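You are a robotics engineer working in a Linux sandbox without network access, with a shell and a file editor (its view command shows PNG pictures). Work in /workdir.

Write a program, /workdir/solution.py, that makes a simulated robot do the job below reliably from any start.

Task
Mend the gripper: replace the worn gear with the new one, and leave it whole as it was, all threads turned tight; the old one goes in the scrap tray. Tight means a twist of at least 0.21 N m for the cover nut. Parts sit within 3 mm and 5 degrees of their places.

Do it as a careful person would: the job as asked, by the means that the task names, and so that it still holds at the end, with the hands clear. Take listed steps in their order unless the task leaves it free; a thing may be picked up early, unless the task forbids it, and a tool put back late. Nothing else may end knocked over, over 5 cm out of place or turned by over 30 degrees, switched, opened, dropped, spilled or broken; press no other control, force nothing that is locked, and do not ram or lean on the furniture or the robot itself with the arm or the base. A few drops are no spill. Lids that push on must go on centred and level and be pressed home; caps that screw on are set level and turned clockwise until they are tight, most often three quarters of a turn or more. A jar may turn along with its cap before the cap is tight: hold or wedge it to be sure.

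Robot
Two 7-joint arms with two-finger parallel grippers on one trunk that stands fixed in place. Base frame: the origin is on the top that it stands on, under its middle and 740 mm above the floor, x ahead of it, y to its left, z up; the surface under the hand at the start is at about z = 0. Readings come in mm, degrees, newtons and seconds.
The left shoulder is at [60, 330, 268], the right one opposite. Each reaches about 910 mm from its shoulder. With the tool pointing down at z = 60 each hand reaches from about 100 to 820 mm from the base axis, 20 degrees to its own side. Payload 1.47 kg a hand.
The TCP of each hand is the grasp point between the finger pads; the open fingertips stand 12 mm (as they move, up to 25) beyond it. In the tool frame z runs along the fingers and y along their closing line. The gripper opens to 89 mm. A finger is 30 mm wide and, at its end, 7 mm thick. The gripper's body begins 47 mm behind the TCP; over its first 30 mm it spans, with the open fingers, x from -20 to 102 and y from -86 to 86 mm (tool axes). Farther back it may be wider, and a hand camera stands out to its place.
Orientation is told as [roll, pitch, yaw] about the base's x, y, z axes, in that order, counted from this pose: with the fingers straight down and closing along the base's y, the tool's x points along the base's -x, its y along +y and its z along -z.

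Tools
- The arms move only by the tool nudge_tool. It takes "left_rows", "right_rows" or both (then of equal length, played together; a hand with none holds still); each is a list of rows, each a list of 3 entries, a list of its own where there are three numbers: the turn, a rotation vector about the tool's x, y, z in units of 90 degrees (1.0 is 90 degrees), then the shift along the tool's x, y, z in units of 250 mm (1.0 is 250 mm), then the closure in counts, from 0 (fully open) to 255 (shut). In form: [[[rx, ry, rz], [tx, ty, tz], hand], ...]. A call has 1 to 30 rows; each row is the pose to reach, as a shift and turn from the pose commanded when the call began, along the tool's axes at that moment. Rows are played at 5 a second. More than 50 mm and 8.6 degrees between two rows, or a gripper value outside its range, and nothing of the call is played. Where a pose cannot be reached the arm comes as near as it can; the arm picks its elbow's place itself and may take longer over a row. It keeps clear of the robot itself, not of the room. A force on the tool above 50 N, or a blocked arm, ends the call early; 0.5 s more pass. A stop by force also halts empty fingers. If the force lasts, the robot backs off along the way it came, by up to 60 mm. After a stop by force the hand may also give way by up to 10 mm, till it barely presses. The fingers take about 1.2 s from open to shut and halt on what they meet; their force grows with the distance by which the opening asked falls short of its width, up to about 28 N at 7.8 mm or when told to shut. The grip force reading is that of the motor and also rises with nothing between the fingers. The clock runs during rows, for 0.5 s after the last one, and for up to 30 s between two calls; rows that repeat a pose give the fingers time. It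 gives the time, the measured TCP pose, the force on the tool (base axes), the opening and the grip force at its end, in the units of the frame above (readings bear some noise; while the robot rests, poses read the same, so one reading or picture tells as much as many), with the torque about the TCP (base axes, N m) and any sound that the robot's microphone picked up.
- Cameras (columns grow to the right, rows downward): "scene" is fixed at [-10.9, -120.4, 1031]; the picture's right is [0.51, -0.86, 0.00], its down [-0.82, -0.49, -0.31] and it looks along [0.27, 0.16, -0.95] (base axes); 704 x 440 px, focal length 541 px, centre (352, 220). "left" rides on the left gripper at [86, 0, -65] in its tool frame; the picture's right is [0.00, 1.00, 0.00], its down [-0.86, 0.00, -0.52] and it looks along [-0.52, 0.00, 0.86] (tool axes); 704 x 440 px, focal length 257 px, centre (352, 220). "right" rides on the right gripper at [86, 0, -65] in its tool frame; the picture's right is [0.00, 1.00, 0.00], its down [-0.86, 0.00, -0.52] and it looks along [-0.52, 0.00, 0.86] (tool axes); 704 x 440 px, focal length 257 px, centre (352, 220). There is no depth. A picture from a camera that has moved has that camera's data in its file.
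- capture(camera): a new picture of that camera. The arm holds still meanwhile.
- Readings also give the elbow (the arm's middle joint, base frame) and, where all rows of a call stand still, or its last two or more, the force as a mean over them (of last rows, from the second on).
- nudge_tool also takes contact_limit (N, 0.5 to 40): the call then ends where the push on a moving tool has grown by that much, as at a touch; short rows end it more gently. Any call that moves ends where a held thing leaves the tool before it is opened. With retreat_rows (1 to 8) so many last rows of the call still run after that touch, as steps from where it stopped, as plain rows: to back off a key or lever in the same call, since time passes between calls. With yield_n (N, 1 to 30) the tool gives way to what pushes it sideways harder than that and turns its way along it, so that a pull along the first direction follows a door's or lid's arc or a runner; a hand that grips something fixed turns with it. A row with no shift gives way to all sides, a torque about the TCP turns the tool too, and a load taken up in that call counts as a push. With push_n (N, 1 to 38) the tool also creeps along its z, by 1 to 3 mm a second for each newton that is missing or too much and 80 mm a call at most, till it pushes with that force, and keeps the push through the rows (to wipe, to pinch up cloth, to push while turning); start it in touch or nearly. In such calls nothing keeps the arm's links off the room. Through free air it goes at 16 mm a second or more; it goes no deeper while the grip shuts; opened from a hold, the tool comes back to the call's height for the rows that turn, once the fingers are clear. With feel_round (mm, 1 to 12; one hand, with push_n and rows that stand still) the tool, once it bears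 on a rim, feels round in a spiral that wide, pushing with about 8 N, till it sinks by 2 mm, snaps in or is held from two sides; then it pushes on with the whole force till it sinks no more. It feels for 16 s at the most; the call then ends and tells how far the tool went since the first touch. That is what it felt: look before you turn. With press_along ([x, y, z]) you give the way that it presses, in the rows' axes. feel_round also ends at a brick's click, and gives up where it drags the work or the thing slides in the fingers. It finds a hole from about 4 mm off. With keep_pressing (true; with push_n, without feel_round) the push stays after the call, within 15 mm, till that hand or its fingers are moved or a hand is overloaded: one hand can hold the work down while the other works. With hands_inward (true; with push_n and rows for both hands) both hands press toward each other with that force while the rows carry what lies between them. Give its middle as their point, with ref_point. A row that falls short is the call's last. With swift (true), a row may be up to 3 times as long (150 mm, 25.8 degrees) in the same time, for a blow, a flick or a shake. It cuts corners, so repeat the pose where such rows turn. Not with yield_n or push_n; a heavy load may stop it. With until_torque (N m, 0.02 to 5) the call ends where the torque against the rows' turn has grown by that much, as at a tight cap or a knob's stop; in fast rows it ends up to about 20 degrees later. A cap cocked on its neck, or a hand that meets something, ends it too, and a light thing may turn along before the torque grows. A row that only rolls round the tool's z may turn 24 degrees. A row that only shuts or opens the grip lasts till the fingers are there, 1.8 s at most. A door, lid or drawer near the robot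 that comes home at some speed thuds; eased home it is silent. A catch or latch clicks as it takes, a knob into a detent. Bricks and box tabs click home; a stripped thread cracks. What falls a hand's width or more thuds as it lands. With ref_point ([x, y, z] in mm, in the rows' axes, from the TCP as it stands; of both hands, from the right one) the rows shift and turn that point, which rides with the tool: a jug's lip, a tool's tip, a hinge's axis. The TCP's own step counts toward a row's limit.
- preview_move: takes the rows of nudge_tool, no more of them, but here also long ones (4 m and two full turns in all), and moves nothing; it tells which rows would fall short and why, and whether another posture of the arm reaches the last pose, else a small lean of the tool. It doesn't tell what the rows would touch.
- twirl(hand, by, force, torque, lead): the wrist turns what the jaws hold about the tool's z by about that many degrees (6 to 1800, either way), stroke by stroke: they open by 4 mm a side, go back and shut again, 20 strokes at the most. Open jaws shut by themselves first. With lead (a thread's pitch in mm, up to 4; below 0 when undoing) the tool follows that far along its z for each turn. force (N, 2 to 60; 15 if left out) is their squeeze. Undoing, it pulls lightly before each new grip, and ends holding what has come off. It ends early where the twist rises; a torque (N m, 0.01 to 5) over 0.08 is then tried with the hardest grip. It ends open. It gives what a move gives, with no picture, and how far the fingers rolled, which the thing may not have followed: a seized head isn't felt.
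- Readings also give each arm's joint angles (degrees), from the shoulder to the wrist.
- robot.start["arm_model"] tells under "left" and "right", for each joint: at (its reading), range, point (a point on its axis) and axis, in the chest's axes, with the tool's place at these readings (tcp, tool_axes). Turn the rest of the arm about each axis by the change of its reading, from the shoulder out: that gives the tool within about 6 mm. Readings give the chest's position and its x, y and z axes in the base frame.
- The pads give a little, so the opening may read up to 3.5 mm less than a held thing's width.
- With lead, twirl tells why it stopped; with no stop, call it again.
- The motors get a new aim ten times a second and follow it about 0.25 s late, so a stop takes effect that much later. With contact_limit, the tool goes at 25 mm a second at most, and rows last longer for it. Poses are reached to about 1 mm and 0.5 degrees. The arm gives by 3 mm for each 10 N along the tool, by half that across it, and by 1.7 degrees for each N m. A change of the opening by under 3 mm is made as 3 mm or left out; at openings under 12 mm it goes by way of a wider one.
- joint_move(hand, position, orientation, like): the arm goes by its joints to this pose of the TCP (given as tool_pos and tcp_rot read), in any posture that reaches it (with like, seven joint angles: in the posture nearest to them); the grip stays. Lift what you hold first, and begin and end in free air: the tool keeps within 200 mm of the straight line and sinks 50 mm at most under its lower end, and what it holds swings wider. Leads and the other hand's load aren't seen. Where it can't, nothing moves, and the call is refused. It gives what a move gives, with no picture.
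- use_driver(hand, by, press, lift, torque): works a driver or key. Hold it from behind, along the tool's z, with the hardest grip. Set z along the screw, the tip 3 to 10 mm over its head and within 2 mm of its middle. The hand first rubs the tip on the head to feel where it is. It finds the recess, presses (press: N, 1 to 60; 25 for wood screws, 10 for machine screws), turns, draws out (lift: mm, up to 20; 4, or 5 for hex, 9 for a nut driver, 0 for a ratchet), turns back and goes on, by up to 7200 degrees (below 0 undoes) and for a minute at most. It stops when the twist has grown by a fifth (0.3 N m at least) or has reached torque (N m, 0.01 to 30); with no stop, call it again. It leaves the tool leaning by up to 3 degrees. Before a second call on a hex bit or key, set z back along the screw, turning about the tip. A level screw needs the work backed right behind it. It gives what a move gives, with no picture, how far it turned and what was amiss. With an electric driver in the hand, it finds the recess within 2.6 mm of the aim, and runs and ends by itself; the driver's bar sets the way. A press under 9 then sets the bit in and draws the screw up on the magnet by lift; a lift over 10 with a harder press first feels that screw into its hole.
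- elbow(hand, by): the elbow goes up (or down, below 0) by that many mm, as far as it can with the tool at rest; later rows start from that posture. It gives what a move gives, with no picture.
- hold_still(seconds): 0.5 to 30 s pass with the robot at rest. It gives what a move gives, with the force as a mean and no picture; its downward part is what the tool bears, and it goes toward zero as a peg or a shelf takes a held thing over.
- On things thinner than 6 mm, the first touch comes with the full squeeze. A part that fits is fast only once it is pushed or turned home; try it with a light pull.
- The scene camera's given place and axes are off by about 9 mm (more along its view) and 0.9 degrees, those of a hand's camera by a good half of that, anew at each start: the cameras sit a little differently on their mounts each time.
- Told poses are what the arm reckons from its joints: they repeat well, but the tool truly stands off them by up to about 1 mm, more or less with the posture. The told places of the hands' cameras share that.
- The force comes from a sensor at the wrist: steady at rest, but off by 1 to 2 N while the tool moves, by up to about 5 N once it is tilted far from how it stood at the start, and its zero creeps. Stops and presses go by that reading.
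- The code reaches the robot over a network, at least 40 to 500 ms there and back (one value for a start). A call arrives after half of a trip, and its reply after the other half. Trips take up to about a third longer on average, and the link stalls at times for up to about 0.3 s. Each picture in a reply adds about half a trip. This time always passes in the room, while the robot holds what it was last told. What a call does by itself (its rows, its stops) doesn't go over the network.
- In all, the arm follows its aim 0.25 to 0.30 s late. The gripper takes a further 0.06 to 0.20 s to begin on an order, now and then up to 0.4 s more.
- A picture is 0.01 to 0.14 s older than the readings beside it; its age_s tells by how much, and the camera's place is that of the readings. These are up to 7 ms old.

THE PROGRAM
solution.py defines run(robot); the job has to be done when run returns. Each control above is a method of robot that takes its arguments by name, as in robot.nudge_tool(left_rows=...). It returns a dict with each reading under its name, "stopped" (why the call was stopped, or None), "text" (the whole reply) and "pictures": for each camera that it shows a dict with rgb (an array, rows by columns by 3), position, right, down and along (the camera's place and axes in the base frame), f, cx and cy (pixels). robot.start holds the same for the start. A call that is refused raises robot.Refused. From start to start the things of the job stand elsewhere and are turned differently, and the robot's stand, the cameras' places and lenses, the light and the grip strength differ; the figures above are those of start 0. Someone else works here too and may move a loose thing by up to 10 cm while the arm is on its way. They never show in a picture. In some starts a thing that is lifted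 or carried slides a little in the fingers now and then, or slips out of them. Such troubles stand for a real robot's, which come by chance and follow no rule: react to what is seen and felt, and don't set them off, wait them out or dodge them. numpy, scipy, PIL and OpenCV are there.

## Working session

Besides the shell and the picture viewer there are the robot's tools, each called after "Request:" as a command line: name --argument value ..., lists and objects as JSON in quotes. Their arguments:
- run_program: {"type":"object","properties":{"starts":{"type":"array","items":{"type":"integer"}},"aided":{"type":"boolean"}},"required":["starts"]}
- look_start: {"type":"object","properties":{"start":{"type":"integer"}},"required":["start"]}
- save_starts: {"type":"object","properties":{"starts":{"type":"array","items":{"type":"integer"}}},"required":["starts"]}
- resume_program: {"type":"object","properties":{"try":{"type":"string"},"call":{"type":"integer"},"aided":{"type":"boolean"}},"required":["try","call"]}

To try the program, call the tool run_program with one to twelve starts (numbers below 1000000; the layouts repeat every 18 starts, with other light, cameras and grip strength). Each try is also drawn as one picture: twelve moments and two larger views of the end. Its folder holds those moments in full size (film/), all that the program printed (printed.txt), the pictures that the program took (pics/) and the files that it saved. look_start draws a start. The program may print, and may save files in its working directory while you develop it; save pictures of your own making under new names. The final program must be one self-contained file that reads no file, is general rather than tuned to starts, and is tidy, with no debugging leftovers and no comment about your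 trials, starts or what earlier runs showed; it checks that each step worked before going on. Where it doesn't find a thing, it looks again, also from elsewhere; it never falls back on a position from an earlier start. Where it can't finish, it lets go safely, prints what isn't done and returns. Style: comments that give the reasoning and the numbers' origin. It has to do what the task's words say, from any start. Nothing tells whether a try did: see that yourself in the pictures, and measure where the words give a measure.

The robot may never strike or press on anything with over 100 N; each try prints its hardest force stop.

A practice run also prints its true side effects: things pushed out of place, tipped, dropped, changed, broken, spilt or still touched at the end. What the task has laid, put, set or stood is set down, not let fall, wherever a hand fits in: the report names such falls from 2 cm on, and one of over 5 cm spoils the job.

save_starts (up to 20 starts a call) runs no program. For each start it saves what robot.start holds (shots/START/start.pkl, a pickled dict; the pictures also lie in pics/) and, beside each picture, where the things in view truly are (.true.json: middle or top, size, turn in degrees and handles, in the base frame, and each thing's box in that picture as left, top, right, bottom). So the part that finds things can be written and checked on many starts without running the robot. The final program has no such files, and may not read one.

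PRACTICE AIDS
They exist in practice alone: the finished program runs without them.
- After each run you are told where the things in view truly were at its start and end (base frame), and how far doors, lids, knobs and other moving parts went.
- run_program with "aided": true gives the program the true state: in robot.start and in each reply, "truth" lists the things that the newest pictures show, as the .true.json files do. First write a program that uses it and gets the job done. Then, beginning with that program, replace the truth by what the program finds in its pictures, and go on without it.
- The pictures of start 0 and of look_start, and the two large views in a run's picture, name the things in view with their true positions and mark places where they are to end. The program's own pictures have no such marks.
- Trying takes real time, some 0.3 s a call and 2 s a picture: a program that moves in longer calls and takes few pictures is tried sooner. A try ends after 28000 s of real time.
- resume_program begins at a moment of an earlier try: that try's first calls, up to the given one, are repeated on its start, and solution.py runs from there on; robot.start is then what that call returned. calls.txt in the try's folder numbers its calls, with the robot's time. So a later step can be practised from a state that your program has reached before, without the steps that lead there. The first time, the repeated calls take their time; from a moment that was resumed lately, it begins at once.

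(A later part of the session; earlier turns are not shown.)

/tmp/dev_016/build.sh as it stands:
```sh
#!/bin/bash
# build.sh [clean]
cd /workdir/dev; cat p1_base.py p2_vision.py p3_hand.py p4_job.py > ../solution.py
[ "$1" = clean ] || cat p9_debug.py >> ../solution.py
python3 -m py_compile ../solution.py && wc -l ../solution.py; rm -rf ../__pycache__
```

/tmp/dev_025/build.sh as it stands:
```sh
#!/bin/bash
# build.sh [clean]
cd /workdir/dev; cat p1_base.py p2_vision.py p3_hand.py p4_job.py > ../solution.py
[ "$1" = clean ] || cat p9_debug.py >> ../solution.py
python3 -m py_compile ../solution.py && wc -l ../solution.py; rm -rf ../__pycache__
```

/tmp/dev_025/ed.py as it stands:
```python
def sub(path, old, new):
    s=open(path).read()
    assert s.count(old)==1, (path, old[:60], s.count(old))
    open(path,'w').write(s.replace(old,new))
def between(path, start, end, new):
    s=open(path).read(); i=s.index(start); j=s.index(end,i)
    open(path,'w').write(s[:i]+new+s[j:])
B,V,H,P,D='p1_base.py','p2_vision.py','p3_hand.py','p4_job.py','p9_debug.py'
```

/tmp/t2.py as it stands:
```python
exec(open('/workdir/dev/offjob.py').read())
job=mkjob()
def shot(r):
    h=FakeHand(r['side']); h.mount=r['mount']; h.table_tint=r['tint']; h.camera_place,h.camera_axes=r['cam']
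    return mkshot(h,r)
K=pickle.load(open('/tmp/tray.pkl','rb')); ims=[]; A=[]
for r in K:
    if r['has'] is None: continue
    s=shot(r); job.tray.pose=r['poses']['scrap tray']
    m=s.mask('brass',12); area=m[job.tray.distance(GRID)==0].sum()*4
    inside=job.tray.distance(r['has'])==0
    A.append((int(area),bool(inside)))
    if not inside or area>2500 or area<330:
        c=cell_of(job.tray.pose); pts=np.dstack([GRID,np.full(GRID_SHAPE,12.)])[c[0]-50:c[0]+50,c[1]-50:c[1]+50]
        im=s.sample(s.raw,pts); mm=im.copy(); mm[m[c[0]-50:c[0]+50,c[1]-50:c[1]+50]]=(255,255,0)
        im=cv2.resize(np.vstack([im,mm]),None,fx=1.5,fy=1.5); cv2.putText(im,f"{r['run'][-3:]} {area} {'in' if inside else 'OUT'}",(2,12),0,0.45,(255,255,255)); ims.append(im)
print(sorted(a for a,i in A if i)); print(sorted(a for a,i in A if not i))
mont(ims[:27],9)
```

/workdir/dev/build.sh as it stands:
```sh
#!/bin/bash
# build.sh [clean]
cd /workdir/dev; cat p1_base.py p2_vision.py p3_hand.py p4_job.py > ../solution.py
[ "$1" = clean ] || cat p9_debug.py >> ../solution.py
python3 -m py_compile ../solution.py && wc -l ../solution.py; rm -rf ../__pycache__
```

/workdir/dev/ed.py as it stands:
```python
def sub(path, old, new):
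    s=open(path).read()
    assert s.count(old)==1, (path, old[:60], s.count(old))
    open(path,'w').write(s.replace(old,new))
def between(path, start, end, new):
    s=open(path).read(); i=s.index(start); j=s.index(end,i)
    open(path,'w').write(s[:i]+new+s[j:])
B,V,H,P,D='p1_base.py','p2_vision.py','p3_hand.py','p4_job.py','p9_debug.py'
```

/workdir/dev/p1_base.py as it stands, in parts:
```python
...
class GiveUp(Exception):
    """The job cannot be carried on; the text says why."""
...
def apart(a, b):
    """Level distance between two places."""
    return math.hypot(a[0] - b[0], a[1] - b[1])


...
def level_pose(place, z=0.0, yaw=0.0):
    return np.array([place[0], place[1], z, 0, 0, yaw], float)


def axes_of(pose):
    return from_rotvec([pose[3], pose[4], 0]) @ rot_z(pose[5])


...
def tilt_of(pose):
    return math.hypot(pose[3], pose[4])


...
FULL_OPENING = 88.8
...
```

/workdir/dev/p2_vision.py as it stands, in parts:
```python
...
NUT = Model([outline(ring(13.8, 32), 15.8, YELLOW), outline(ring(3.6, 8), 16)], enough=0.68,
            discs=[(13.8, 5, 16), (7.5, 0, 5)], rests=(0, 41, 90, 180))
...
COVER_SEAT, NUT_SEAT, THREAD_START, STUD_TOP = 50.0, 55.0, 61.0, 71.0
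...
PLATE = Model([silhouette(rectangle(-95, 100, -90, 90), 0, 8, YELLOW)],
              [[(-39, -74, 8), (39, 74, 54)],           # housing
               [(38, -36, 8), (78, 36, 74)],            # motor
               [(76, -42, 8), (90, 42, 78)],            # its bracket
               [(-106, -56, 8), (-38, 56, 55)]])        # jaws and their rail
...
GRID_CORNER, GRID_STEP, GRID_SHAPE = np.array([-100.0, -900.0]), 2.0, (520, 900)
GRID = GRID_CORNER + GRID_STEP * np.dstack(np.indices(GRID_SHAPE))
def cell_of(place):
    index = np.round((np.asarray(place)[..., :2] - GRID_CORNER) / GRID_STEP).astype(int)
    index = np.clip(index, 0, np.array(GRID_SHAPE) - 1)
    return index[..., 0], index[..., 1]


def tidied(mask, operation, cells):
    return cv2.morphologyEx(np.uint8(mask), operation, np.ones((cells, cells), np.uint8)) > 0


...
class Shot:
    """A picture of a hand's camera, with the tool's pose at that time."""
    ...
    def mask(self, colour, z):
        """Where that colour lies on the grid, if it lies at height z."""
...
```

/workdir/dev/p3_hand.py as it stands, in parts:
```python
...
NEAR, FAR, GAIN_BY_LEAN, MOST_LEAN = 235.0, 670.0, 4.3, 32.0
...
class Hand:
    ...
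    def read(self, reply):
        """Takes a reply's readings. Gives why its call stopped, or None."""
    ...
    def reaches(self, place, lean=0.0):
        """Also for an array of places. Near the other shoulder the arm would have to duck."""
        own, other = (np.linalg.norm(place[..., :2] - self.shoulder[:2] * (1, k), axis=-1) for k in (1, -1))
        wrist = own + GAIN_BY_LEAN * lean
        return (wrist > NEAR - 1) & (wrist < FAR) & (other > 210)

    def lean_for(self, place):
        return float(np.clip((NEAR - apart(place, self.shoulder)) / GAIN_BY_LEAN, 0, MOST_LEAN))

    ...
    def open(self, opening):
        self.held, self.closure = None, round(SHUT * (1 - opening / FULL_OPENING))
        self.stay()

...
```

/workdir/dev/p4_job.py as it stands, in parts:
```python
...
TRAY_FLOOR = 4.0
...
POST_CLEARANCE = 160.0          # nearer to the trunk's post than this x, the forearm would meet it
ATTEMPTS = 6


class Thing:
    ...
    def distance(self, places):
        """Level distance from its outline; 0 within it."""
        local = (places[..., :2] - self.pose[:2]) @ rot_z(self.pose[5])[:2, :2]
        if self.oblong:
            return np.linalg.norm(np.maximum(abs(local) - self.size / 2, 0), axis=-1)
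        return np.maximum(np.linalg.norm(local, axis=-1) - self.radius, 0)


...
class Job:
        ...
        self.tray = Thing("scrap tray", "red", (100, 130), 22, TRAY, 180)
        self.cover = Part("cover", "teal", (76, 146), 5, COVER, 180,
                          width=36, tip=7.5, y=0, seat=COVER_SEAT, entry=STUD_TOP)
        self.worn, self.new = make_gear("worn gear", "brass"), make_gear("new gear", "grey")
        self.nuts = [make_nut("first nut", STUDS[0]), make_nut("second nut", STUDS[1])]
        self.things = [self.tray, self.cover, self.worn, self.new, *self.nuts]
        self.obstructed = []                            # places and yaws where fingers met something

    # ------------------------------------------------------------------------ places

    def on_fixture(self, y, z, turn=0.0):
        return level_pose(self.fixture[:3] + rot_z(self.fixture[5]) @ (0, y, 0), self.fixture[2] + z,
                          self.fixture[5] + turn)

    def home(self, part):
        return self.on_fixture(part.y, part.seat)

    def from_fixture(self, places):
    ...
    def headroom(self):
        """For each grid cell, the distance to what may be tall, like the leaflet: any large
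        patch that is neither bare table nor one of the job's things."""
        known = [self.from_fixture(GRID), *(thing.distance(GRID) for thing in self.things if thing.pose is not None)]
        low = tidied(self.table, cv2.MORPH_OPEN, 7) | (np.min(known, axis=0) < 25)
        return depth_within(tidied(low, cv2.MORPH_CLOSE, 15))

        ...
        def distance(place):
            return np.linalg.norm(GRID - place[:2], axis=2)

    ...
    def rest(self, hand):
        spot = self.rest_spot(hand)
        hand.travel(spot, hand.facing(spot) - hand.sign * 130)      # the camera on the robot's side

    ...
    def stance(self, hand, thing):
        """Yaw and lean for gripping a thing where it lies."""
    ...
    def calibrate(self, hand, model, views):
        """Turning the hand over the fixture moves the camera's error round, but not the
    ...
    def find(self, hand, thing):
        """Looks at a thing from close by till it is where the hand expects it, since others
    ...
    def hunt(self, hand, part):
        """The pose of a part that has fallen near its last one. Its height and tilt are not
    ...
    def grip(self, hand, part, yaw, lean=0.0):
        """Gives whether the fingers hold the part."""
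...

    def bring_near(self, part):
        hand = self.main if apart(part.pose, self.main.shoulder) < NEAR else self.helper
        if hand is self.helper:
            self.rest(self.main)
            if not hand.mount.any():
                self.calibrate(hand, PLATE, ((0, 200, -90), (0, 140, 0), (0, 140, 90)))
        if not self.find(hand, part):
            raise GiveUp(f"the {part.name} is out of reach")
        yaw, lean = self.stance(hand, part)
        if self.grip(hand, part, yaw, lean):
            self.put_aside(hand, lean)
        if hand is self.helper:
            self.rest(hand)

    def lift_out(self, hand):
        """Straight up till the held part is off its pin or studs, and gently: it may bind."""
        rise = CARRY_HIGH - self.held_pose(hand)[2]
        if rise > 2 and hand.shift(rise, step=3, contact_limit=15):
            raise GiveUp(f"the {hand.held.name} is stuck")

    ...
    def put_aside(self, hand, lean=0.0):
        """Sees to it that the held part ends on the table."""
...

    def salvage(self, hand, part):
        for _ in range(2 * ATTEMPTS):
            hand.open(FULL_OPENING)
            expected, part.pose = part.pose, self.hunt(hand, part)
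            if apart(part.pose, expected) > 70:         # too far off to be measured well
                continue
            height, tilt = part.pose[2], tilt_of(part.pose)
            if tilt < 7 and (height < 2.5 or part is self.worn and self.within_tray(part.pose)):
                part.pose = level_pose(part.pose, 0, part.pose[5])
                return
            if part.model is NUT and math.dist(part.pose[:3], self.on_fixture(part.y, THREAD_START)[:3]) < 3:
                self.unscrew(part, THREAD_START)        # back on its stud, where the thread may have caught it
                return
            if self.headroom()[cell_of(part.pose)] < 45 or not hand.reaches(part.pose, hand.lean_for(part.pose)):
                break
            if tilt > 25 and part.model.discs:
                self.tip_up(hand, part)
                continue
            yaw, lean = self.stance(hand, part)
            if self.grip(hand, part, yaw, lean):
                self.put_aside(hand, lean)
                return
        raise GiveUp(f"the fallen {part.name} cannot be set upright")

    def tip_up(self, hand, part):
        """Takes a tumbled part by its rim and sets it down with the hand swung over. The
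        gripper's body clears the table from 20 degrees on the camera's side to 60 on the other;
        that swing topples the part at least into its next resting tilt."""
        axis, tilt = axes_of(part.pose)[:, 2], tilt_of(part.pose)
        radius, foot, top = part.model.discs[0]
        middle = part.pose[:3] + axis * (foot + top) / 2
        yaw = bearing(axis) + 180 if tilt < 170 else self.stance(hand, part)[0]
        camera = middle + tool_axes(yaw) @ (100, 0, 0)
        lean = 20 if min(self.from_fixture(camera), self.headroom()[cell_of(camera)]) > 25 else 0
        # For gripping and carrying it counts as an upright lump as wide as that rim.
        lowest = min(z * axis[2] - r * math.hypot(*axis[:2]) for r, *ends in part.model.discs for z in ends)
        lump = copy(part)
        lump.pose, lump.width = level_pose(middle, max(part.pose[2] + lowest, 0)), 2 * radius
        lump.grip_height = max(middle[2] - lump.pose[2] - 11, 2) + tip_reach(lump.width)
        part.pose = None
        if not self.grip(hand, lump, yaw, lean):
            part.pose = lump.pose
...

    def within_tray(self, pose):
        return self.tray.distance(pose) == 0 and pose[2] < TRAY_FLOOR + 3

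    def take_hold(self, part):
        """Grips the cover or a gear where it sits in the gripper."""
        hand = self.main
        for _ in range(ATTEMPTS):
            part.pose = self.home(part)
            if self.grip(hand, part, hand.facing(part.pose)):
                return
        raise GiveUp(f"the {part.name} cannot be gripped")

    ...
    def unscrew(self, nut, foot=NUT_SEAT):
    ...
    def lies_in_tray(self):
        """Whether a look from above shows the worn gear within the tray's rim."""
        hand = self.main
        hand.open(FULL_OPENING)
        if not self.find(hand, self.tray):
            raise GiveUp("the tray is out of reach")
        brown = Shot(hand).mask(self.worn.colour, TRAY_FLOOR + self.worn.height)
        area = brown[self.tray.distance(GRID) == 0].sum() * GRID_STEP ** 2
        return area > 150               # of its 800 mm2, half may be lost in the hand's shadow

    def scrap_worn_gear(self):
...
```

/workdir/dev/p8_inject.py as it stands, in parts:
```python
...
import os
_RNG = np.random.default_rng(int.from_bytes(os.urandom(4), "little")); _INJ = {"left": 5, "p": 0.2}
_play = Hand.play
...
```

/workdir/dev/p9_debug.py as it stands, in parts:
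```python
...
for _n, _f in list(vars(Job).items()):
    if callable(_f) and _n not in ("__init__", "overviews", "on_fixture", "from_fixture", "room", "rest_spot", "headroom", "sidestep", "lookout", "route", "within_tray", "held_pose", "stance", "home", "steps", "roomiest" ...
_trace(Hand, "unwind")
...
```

View /tmp/m.png

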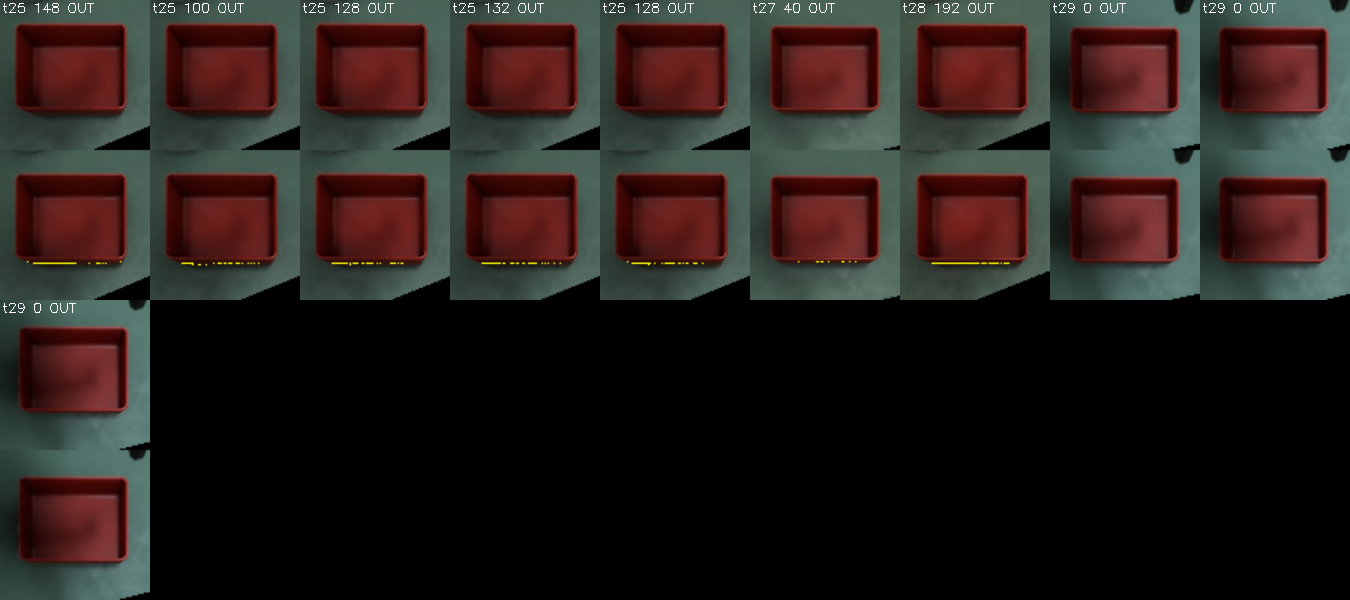

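```bash
cd /workdir/dev; python3 - <<'E'
exec(open('ed.py').read())
sub(P,'''        brown = Shot(hand).mask(self.worn.colour, TRAY_FLOOR + self.worn.height)
        area = brown[self.tray.distance(GRID) == 0].sum() * GRID_STEP ** 2
        return area > 150               # of its 800 mm2, half may be lost in the hand's shadow
''','''        # Thin lines are left out: along the rim, red and green blend into brown as well.
        brown = tidied(Shot(hand).mask(self.worn.colour, TRAY_FLOOR + self.worn.height), cv2.MORPH_OPEN, 3)
        area = brown[self.tray.distance(GRID) == 0].sum() * GRID_STEP ** 2
        return area > 200               # of its 800 mm2, half may be lost in the hand's shadow
''')
between(P,"    def bring_near(self, part):","    def lift_out(",'''    def call_in(self, hand):
        """The other hand makes way. The helper's camera is calibrated when it is first needed."""
        self.rest(self.other(hand))
        if not hand.mount.any():
            self.calibrate(hand, PLATE, ((0, 200, -90), (0, 140, 0), (0, 140, 90)))

    def bring_near(self, part):
        hand = self.main if apart(part.pose, self.main.shoulder) < NEAR else self.helper
        if hand is self.helper:
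            self.call_in(hand)
        if not self.find(hand, part):
            raise GiveUp(f"the {part.name} is out of reach")
        yaw, lean = self.stance(hand, part)
        if self.grip(hand, part, yaw, lean):
            self.put_aside(hand, lean)
        if hand is self.helper:
            self.rest(hand)

''')
between(P,"    def salvage(self, hand, part):","    def tip_up(",'''    def salvage(self, hand, part):
        for _ in range(2 * ATTEMPTS):
            hand.open(FULL_OPENING)
            expected, part.pose = part.pose, self.hunt(hand, part)
            if apart(part.pose, expected) > 70:         # too far off to be measured well
                continue
            height, tilt = part.pose[2], tilt_of(part.pose)
            if tilt < 7 and height < 2.5 or part is self.worn and self.within_tray(part):
                part.pose = level_pose(part.pose, 0, part.pose[5])
                return
            if part.model is NUT and math.dist(part.pose[:3], self.on_fixture(part.y, THREAD_START)[:3]) < 3:
                self.unscrew(part, THREAD_START)        # back on its stud, where the thread may have caught it
                return
            tumbled = tilt > 25 and part.model.discs
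            able = [each for each in self.hands
                    if each.reaches(part.pose, TIPPING_LEAN if tumbled else each.lean_for(part.pose))]
            if not able or self.headroom()[cell_of(part.pose)] < 45:
                break
            if hand not in able:
                self.call_in(able[0])
                self.salvage(able[0], part)
                self.rest(self.helper)
                return
            if tumbled:
                self.tip_up(hand, part)
                continue
            yaw, lean = self.stance(hand, part)
            if self.grip(hand, part, yaw, lean):
                self.put_aside(hand, lean)
                return
        raise GiveUp(f"the fallen {part.name} cannot be set upright")

''')
sub(P,'''        gripper's body clears the table from 20 degrees on the camera's side to 60 on the other;
        that swing topples the part at least into its next resting tilt."""''','''        gripper's body clears the table from TIPPING_LEAN on the camera's side to 60 degrees on the
        other; that swing topples the part at least into its next resting tilt."""''')
sub(P,"        lean = 20 if min(","        lean = TIPPING_LEAN if min(")
sub(P,"ATTEMPTS = 6\n","TIPPING_LEAN = 20.0             # the camera, 86 mm out, then still clears the table\nATTEMPTS = 6\n")
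between(P,"    def within_tray(self, pose):","    def take_hold(",'''    def within_tray(self, gear):
        """Upright or not. Its middle is 11 mm along its axis, and lies 21 mm high at the most."""
        middle = gear.pose[:3] + 11 * axes_of(gear.pose)[:, 2]
        return self.tray.distance(middle) == 0 and middle[2] < 24

''')
sub(P,'''    # ------------------------------------------------------------------------ places
''','''    def other(self, hand):
        return self.helper if hand is self.main else self.main

    # ------------------------------------------------------------------------ places
''')
sub(D,'"look", "measure", "note_grip")','"look", "measure", "note_grip", "other")')
E
sed -i "s/m=s.mask('brass',12);/m=tidied(s.mask('brass',12),cv2.MORPH_OPEN,3);/" /tmp/t2.py; python3 /tmp/t2.py; grep -n "within_tray" p4_job.py
```

```text
[412, 452, 456, 468, 480, 488, 492, 496, 524, 532, 544, 552, 568, 572, 580, 588, 592, 596, 600, 604, 604, 608, 608, 624, 632, 636, 640, 648, 652, 656, 660, 672, 672, 672, 672, 680, 696, 700, 704, 704, 712, 716, 716, 720, 728, 756]
[0, 0, 0, 0, 0, 0, 0, 0, 0, 0]
525:            if tilt < 7 and height < 2.5 or part is self.worn and self.within_tray(part):
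583:    def within_tray(self, gear):
```

```bash
cd /workdir/dev; python3 - <<'E'
exec(open('ed.py').read())
sub(P,'''        if not self.find(hand, part):
            raise GiveUp(f"the {part.name} is out of reach")
        yaw, lean = self.stance(hand, part)
        if self.grip(hand, part, yaw, lean):
            self.put_aside(hand, lean)
        if hand is self.helper:''','''        if self.find(hand, part):
            yaw, lean = self.stance(hand, part)
            if self.grip(hand, part, yaw, lean):
                self.put_aside(hand, lean)
        if hand is self.helper:''')
sub('p8_inject.py','{"left": 5, "p": 0.2}','{"left": 9, "p": 0.2}')
E
cd ..; dev/build.sh; cat dev/p8_inject.py >> solution.py; python3 -m py_compile solution.py; rm -rf __pycache__
```

```text
1517 ../solution.py
```

Request:
run_program --starts '[30,31,32,33,34,35,36,37,38,39,40,41]' --aided true

```text
start 30: the program ran to its end; ended at 1599 s after 423 calls; force stops 0; side effects: none; picture: runs/057_start30/film.png
truly, at the start (base frame, mm): short jaw middle [316.0, 102.0, 46.0], turned -90.0 degrees; long jaw middle [337.0, 137.0, 46.0], turned -90.0 degrees; new gear middle [397.0, 278.0, 11.0], turned 144.0 degrees; gripper cover middle [375.0, 120.0, 60.0], turned -90.0 degrees; cover nut middle [375.0, 182.0, 63.0], turned -90.0 degrees; cover nut middle [375.0, 58.0, 63.0], turned -90.0 degrees; grip scrap top [335.0, -260.0, 4.0], turned -90.0 degrees; gripper leaflet middle [590.0, 6.0, 133.0], turned -110.0 degrees; scrap tray middle [335.0, -260.0, 15.0], turned -90.0 degrees
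truly, at the end (base frame, mm): short jaw middle [280.0, 109.0, 32.0], turned -80.0 degrees; long jaw middle [337.0, 138.0, 46.0], turned -91.0 degrees; new gear middle [375.0, 120.0, 50.0], turned 148.0 degrees; gripper cover middle [218.0, 91.0, 11.0], turned -97.0 degrees; cover nut middle [273.0, 260.0, 8.0], turned 17.0 degrees; cover nut middle [346.0, -20.0, 8.0], turned -2.0 degrees; worn gear middle [336.0, -260.0, 15.0], turned -142.0 degrees; grip scrap top [335.0, -260.0, 4.0], turned -90.0 degrees; gripper leaflet middle [590.0, 6.0, 133.0], turned -110.0 degrees
inj 93 worn gear carry; inj 168 cover carry; Stopped: the fallen cover cannot be set upright. Not done: put on the cover, screw on the first nut, screw on the second nut.
calls 423 t 1598.9

start 31: the program ran to its end; ended at 1207 s after 267 calls; force stops 0; side effects: none; picture: runs/057_start31/film.png
truly, at the start (base frame, mm): short jaw middle [166.0, 152.0, 46.0], turned -90.0 degrees; long jaw middle [187.0, 187.0, 46.0], turned -90.0 degrees; new gear middle [218.0, 417.0, 11.0], turned 174.0 degrees; gripper cover middle [225.0, 170.0, 60.0], turned -90.0 degrees; cover nut middle [225.0, 232.0, 63.0], turned -90.0 degrees; cover nut middle [225.0, 108.0, 63.0], turned -90.0 degrees; grip scrap top [185.0, -210.0, 4.0], turned -90.0 degrees; gripper leaflet middle [440.0, 273.0, 133.0], turned -81.0 degrees
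truly, at the end (base frame, mm): short jaw middle [166.0, 152.0, 46.0], turned -90.0 degrees; long jaw middle [187.0, 187.0, 46.0], turned -90.0 degrees; new gear middle [225.0, 170.0, 50.0], turned 90.0 degrees; gripper cover middle [225.0, 170.0, 60.0], turned -90.0 degrees; cover nut middle [225.0, 232.0, 62.0], turned -129.0 degrees; cover nut middle [225.0, 108.0, 62.0], turned 21.0 degrees; worn gear middle [189.0, -212.0, 15.0], turned -119.0 degrees; grip scrap top [185.0, -210.0, 4.0], turned -90.0 degrees; gripper leaflet middle [440.0, 273.0, 133.0], turned -81.0 degrees
inj 138 cover carry; inj 174 first nut carry; inj 218 second nut carry; calls 267 t 1206.8

start 32: the program ran to its end; ended at 1709 s after 446 calls; force stops 0; side effects: none; picture: runs/057_start32/film.png
truly, at the start (base frame, mm): short jaw middle [316.0, 102.0, 46.0], turned -90.0 degrees; long jaw middle [337.0, 137.0, 46.0], turned -90.0 degrees; new gear middle [268.0, 311.0, 11.0], turned -1.0 degrees; gripper cover middle [375.0, 120.0, 60.0], turned -90.0 degrees; cover nut middle [375.0, 182.0, 63.0], turned -90.0 degrees; cover nut middle [375.0, 58.0, 63.0], turned -90.0 degrees; grip scrap top [335.0, -260.0, 4.0], turned -90.0 degrees; gripper leaflet middle [609.0, 114.0, 133.0], turned -87.0 degrees; scrap tray middle [335.0, -260.0, 15.0], turned -90.0 degrees
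truly, at the end (base frame, mm): short jaw middle [316.0, 102.0, 46.0], turned -90.0 degrees; long jaw middle [337.0, 137.0, 46.0], turned -90.0 degrees; new gear middle [375.0, 120.0, 50.0], turned -30.0 degrees; gripper cover middle [375.0, 120.0, 60.0], turned -90.0 degrees; cover nut middle [375.0, 182.0, 62.0], turned 35.0 degrees; cover nut middle [375.0, 58.0, 62.0], turned -9.0 degrees; gripper leaflet middle [609.0, 114.0, 133.0], turned -87.0 degrees
inj 59 first nut carry; inj 108 second nut lift_out; inj 133 cover lift_out; inj 157 worn gear lift_out; inj 178 worn gear lift_out; inj 199 worn gear lift_out; inj 281 cover carry; inj 298 cover carry; inj 343 first nut carry; calls 446 t 1709.3

start 33: the program ran to its end; ended at 1510 s after 336 calls; force stops 0; side effects: none; picture: runs/057_start33/film.png
truly, at the start (base frame, mm): short jaw middle [216.0, 152.0, 46.0], turned -90.0 degrees; long jaw middle [237.0, 187.0, 46.0], turned -90.0 degrees; new gear middle [253.0, 401.0, 11.0], turned 114.0 degrees; gripper cover middle [275.0, 170.0, 60.0], turned -90.0 degrees; cover nut middle [275.0, 232.0, 63.0], turned -90.0 degrees; cover nut middle [275.0, 108.0, 63.0], turned -90.0 degrees; grip scrap top [235.0, -210.0, 4.0], turned -90.0 degrees; gripper leaflet middle [516.0, 267.0, 133.0], turned -82.0 degrees; scrap tray middle [235.0, -210.0, 15.0], turned -90.0 degrees
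truly, at the end (base frame, mm): short jaw middle [216.0, 152.0, 46.0], turned -90.0 degrees; long jaw middle [237.0, 187.0, 46.0], turned -90.0 degrees; new gear middle [275.0, 170.0, 50.0], turned 179.0 degrees; gripper cover middle [275.0, 170.0, 60.0], turned -90.0 degrees; cover nut middle [275.0, 232.0, 62.0], turned 120.0 degrees; cover nut middle [275.0, 108.0, 62.0], turned 81.0 degrees; worn gear middle [236.0, -210.0, 15.0], turned -137.0 degrees; grip scrap top [235.0, -210.0, 4.0], turned -90.0 degrees; gripper leaflet middle [516.0, 267.0, 133.0], turned -82.0 degrees
The new gear has slipped out of the fingers.
inj 62 new gear carry; inj 119 second nut lift_out; inj 160 worn gear carry; inj 202 new gear carry; inj 246 cover carry; calls 336 t 1510.2

start 34: the program ran to its end; ended at 422 s after 102 calls; force stops 0; side effects: none; picture: runs/057_start34/film.png
truly, at the start (base frame, mm): short jaw middle [316.0, 103.0, 46.0], turned -90.0 degrees; long jaw middle [336.0, 137.0, 46.0], turned -90.0 degrees; new gear middle [446.0, 615.0, 11.0], turned -159.0 degrees; gripper cover middle [375.0, 120.0, 60.0], turned -90.0 degrees; cover nut middle [375.0, 182.0, 63.0], turned -90.0 degrees; cover nut middle [375.0, 58.0, 63.0], turned -90.0 degrees; grip scrap top [335.0, -260.0, 4.0], turned -90.0 degrees; gripper leaflet middle [609.0, 77.0, 133.0], turned -102.0 degrees; scrap tray middle [335.0, -260.0, 15.0], turned -90.0 degrees
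truly, at the end (base frame, mm): short jaw middle [316.0, 103.0, 46.0], turned -90.0 degrees; long jaw middle [336.0, 137.0, 46.0], turned -90.0 degrees; new gear middle [341.0, 261.0, 11.0], turned -133.0 degrees; gripper cover middle [375.0, 120.0, 60.0], turned -90.0 degrees; cover nut middle [375.0, 182.0, 63.0], turned -90.0 degrees; cover nut middle [183.0, -79.0, 8.0], turned 140.0 degrees; scrap tray middle [335.0, -260.0, 15.0], turned -90.0 degrees; gripper leaflet middle [609.0, 77.0, 133.0], turned -102.0 degrees
inj 39 new gear carry; The first nut has slipped out of the fingers.
Stopped: the right arm's way is not free (the arm fell short). Not done: take off the first nut, take off the second nut, take off the cover, scrap the worn gear, put in the new gear, check the jaws, put on the cover, screw on the first nut, screw on the second nut.
calls 102 t 421.5

start 35: the program ran to its end; ended at 1191 s after 253 calls; force stops 0; side effects: none; picture: runs/057_start35/film.png
truly, at the start (base frame, mm): short jaw middle [216.0, 102.0, 46.0], turned -90.0 degrees; long jaw middle [237.0, 137.0, 46.0], turned -90.0 degrees; new gear middle [208.0, 364.0, 11.0], turned -133.0 degrees; gripper cover middle [275.0, 120.0, 60.0], turned -90.0 degrees; cover nut middle [275.0, 182.0, 63.0], turned -90.0 degrees; cover nut middle [275.0, 58.0, 63.0], turned -90.0 degrees; grip scrap top [235.0, -260.0, 4.0], turned -90.0 degrees; gripper leaflet middle [544.0, -6.0, 133.0], turned -89.0 degrees
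truly, at the end (base frame, mm): short jaw middle [216.0, 102.0, 46.0], turned -90.0 degrees; long jaw middle [237.0, 137.0, 46.0], turned -90.0 degrees; new gear middle [275.0, 120.0, 50.0], turned -180.0 degrees; gripper cover middle [275.0, 120.0, 60.0], turned -91.0 degrees; cover nut middle [275.0, 182.0, 62.0], turned 79.0 degrees; cover nut middle [275.0, 58.0, 62.0], turned -51.0 degrees; worn gear middle [239.0, -259.0, 15.0], turned -132.0 degrees; grip scrap top [235.0, -260.0, 4.0], turned -90.0 degrees; gripper leaflet middle [544.0, -6.0, 133.0], turned -89.0 degrees
inj 140 cover carry; inj 156 cover carry; inj 172 cover carry; calls 253 t 1191.4

start 36: the program ran to its end; ended at 1441 s after 363 calls; force stops 0; side effects: none; picture: runs/057_start36/film.png
truly, at the start (base frame, mm): short jaw middle [316.0, 102.0, 46.0], turned -90.0 degrees; long jaw middle [337.0, 137.0, 46.0], turned -90.0 degrees; new gear middle [202.0, 304.0, 11.0], turned -178.0 degrees; gripper cover middle [375.0, 120.0, 60.0], turned -90.0 degrees; cover nut middle [375.0, 182.0, 63.0], turned -90.0 degrees; cover nut middle [375.0, 58.0, 63.0], turned -90.0 degrees; grip scrap top [335.0, -260.0, 4.0], turned -90.0 degrees; gripper leaflet middle [608.0, 202.0, 133.0], turned -84.0 degrees; scrap tray middle [335.0, -260.0, 15.0], turned -90.0 degrees
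truly, at the end (base frame, mm): short jaw middle [316.0, 103.0, 46.0], turned -90.0 degrees; long jaw middle [337.0, 137.0, 46.0], turned -90.0 degrees; new gear middle [375.0, 119.0, 50.0], turned 177.0 degrees; gripper cover middle [374.0, 120.0, 60.0], turned -90.0 degrees; cover nut middle [375.0, 182.0, 62.0], turned 102.0 degrees; cover nut middle [375.0, 58.0, 62.0], turned 59.0 degrees; gripper leaflet middle [588.0, 227.0, 133.0], turned -89.0 degrees
inj 124 new gear carry; inj 162 cover carry; inj 197 first nut carry; inj 219 first nut carry; inj 275 first nut carry; inj 291 first nut carry; calls 363 t 1441.0

start 37: the program ran to its end; ended at 1419 s after 418 calls; force stops 0; side effects: none; picture: runs/057_start37/film.png
truly, at the start (base frame, mm): short jaw middle [292.0, -128.0, 46.0], turned -45.0 degrees; long jaw middle [282.0, -89.0, 46.0], turned -45.0 degrees; new gear middle [153.0, 227.0, 11.0], turned 8.0 degrees; gripper cover middle [322.0, -74.0, 60.0], turned -45.0 degrees; cover nut middle [278.0, -30.0, 63.0], turned -45.0 degrees; cover nut middle [366.0, -118.0, 63.0], turned -45.0 degrees; grip scrap top [562.0, -371.0, 4.0], turned -45.0 degrees; gripper leaflet middle [566.0, 13.0, 133.0], turned -58.0 degrees; scrap tray middle [562.0, -371.0, 15.0], turned -45.0 degrees
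truly, at the end (base frame, mm): short jaw middle [292.0, -129.0, 46.0], turned -45.0 degrees; long jaw middle [282.0, -89.0, 46.0], turned -45.0 degrees; new gear middle [236.0, 43.0, 11.0], turned -2.0 degrees; gripper cover middle [354.0, -264.0, 11.0], turned -135.0 degrees; cover nut middle [188.0, -8.0, 8.0], turned -175.0 degrees; cover nut middle [422.0, -173.0, 8.0], turned 82.0 degrees; worn gear middle [288.0, -64.0, 55.0], turned -12.0 degrees; grip scrap top [562.0, -371.0, 4.0], turned -45.0 degrees; gripper leaflet middle [566.0, 13.0, 133.0], turned -58.0 degrees
inj 55 first nut lift_out; inj 102 cover lift_out; inj 126 worn gear lift_out; inj 164 worn gear carry; Stopped: the fallen worn gear cannot be set upright. Not done: scrap the worn gear, put in the new gear, check the jaws, put on the cover, screw on the first nut, screw on the second nut.
calls 418 t 1418.6

start 38: the program ran to its end; ended at 1519 s after 370 calls; force stops 0; side effects: none; picture: runs/057_start38/film.png
truly, at the start (base frame, mm): short jaw middle [216.0, 102.0, 46.0], turned -90.0 degrees; long jaw middle [237.0, 137.0, 46.0], turned -90.0 degrees; new gear middle [285.0, 369.0, 11.0], turned 107.0 degrees; gripper cover middle [275.0, 120.0, 60.0], turned -90.0 degrees; cover nut middle [275.0, 182.0, 63.0], turned -90.0 degrees; cover nut middle [275.0, 58.0, 63.0], turned -90.0 degrees; gripper leaflet middle [512.0, 87.0, 133.0], turned -88.0 degrees
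truly, at the end (base frame, mm): short jaw middle [216.0, 102.0, 46.0], turned -90.0 degrees; long jaw middle [237.0, 137.0, 46.0], turned -90.0 degrees; new gear middle [275.0, 120.0, 50.0], turned 119.0 degrees; gripper cover middle [275.0, 120.0, 60.0], turned -90.0 degrees; cover nut middle [275.0, 182.0, 62.0], turned 127.0 degrees; cover nut middle [275.0, 58.0, 62.0], turned 68.0 degrees; worn gear middle [237.0, -260.0, 15.0], turned -117.0 degrees; grip scrap top [235.0, -260.0, 4.0], turned -90.0 degrees; gripper leaflet middle [512.0, 87.0, 133.0], turned -88.0 degrees
inj 41 new gear carry; inj 62 new gear carry; inj 97 first nut lift_out; inj 135 second nut carry; inj 195 worn gear lift_out; inj 227 worn gear carry; calls 370 t 1519.3

start 39: the program ran to its end; ended at 1308 s after 266 calls; force stops 0; side effects: none; picture: runs/057_start39/film.png
truly, at the start (base frame, mm): short jaw middle [216.0, 103.0, 46.0], turned -90.0 degrees; long jaw middle [236.0, 137.0, 46.0], turned -90.0 degrees; new gear middle [361.0, 267.0, 11.0], turned -174.0 degrees; gripper cover middle [275.0, 120.0, 60.0], turned -90.0 degrees; cover nut middle [275.0, 182.0, 63.0], turned -90.0 degrees; cover nut middle [275.0, 58.0, 63.0], turned -90.0 degrees; grip scrap top [235.0, -260.0, 4.0], turned -90.0 degrees; gripper leaflet middle [558.0, 19.0, 133.0], turned -88.0 degrees
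truly, at the end (base frame, mm): short jaw middle [216.0, 103.0, 46.0], turned -90.0 degrees; long jaw middle [237.0, 137.0, 46.0], turned -90.0 degrees; new gear middle [275.0, 120.0, 50.0], turned -121.0 degrees; gripper cover middle [275.0, 121.0, 60.0], turned -90.0 degrees; cover nut middle [275.0, 182.0, 62.0], turned 63.0 degrees; cover nut middle [275.0, 58.0, 62.0], turned -138.0 degrees; worn gear middle [239.0, -258.0, 15.0], turned -110.0 degrees; grip scrap top [236.0, -260.0, 4.0], turned -90.0 degrees; gripper leaflet middle [558.0, 19.0, 133.0], turned -88.0 degrees
inj 63 cover carry; inj 78 worn gear carry; inj 101 worn gear carry; calls 266 t 1308.2

start 40: the program ran to its end; ended at 1059 s after 236 calls; force stops 0; side effects: none; picture: runs/057_start40/film.png
truly, at the start (base frame, mm): short jaw middle [216.0, 102.0, 46.0], turned -90.0 degrees; long jaw middle [237.0, 137.0, 46.0], turned -90.0 degrees; new gear middle [322.0, 532.0, 11.0], turned -122.0 degrees; gripper cover middle [275.0, 120.0, 60.0], turned -90.0 degrees; cover nut middle [275.0, 182.0, 63.0], turned -90.0 degrees; cover nut middle [275.0, 58.0, 63.0], turned -90.0 degrees; grip scrap top [235.0, -260.0, 4.0], turned -90.0 degrees; gripper leaflet middle [527.0, 45.0, 133.0], turned -92.0 degrees
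truly, at the end (base frame, mm): short jaw middle [216.0, 102.0, 46.0], turned -90.0 degrees; long jaw middle [237.0, 137.0, 46.0], turned -90.0 degrees; new gear middle [275.0, 120.0, 50.0], turned -91.0 degrees; gripper cover middle [275.0, 120.0, 60.0], turned -90.0 degrees; cover nut middle [270.0, 234.0, 8.0], turned -77.0 degrees; cover nut middle [275.0, 58.0, 62.0], turned -50.0 degrees; worn gear middle [246.0, -226.0, 15.0], turned -123.0 degrees; grip scrap top [235.0, -260.0, 4.0], turned -90.0 degrees; gripper leaflet middle [527.0, 45.0, 133.0], turned -92.0 degrees
inj 83 cover lift_out; inj 98 cover carry; inj 113 worn gear carry; inj 202 second nut carry; Stopped: the second nut is not to be found. Not done: screw on the second nut.
calls 236 t 1058.8

start 41: the program ran to its end; ended at 1418 s after 363 calls; force stops 0; side effects: none; picture: runs/057_start41/film.png
truly, at the start (base frame, mm): short jaw middle [216.0, 102.0, 46.0], turned -90.0 degrees; long jaw middle [237.0, 137.0, 46.0], turned -90.0 degrees; new gear middle [333.0, 354.0, 11.0], turned 125.0 degrees; gripper cover middle [275.0, 120.0, 60.0], turned -90.0 degrees; cover nut middle [275.0, 182.0, 63.0], turned -90.0 degrees; cover nut middle [275.0, 58.0, 63.0], turned -90.0 degrees; grip scrap top [235.0, -260.0, 4.0], turned -90.0 degrees; gripper leaflet middle [551.0, 0.0, 133.0], turned -93.0 degrees
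truly, at the end (base frame, mm): short jaw middle [216.0, 103.0, 46.0], turned -89.0 degrees; long jaw middle [237.0, 137.0, 46.0], turned -90.0 degrees; new gear middle [275.0, 119.0, 50.0], turned 177.0 degrees; gripper cover middle [275.0, 120.0, 60.0], turned -90.0 degrees; cover nut middle [275.0, 182.0, 62.0], turned 0.0 degrees; cover nut middle [275.0, 58.0, 62.0], turned -110.0 degrees; worn gear middle [236.0, -260.0, 15.0], turned -50.0 degrees; grip scrap top [235.0, -260.0, 4.0], turned -90.0 degrees; gripper leaflet middle [551.0, 0.0, 133.0], turned -93.0 degrees
inj 97 worn gear carry; inj 119 worn gear carry; inj 216 first nut carry; The first nut has slipped out of the fingers.
inj 275 first nut carry; inj 292 first nut carry; calls 363 t 1418.2
```

```bash
cd /workdir; ls dev; wc -l dev/p*.py; cat dev/lg.sh; cat dev/build.sh
```

```text
audit.py
build.sh
drops.py
ed.py
exp_120.py
exp_85.py
exp_drop.py
exp_edge.py
exp_res.py
exp_tumble.py
exp_unw.py
fit0.py
kin.py
last.sh
lg.sh
lib0.py
mkstate.py
mont.py
off.py
offclean.py
offjob.py
old.py
p1_base.py
p2_vision.py
p3_hand.py
p4_job.py
p8_inject.py
p9_debug.py
state126.pkl
state132.pkl
state85.pkl
sum.py
   98 dev/p1_base.py
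  346 dev/p2_vision.py
  172 dev/p3_hand.py
  824 dev/p4_job.py
   21 dev/p8_inject.py
   77 dev/p9_debug.py
 1538 total
#!/bin/bash
# lg.sh run from to [width]
awk -v a=$2 -v b=$3 '$1>=a && $1<=b' /workdir/runs/$1/log.txt | sed -E -e "s/\{'hand': '(right|left)', //" -e 's/ +/ /g' -e 's/; the commanded pose.*//' -e 's/the force on the tool changed by as much as was asked/CONTACT/' -e 's/stopped in row ([0-9]+) \((right|left) hand\)/stop@\1/' | cut -c1-${4:-230}
#!/bin/bash
# build.sh [clean]
cd /workdir/dev; cat p1_base.py p2_vision.py p3_hand.py p4_job.py > ../solution.py
[ "$1" = clean ] || cat p9_debug.py >> ../solution.py
python3 -m py_compile ../solution.py && wc -l ../solution.py; rm -rf ../__pycache__
```

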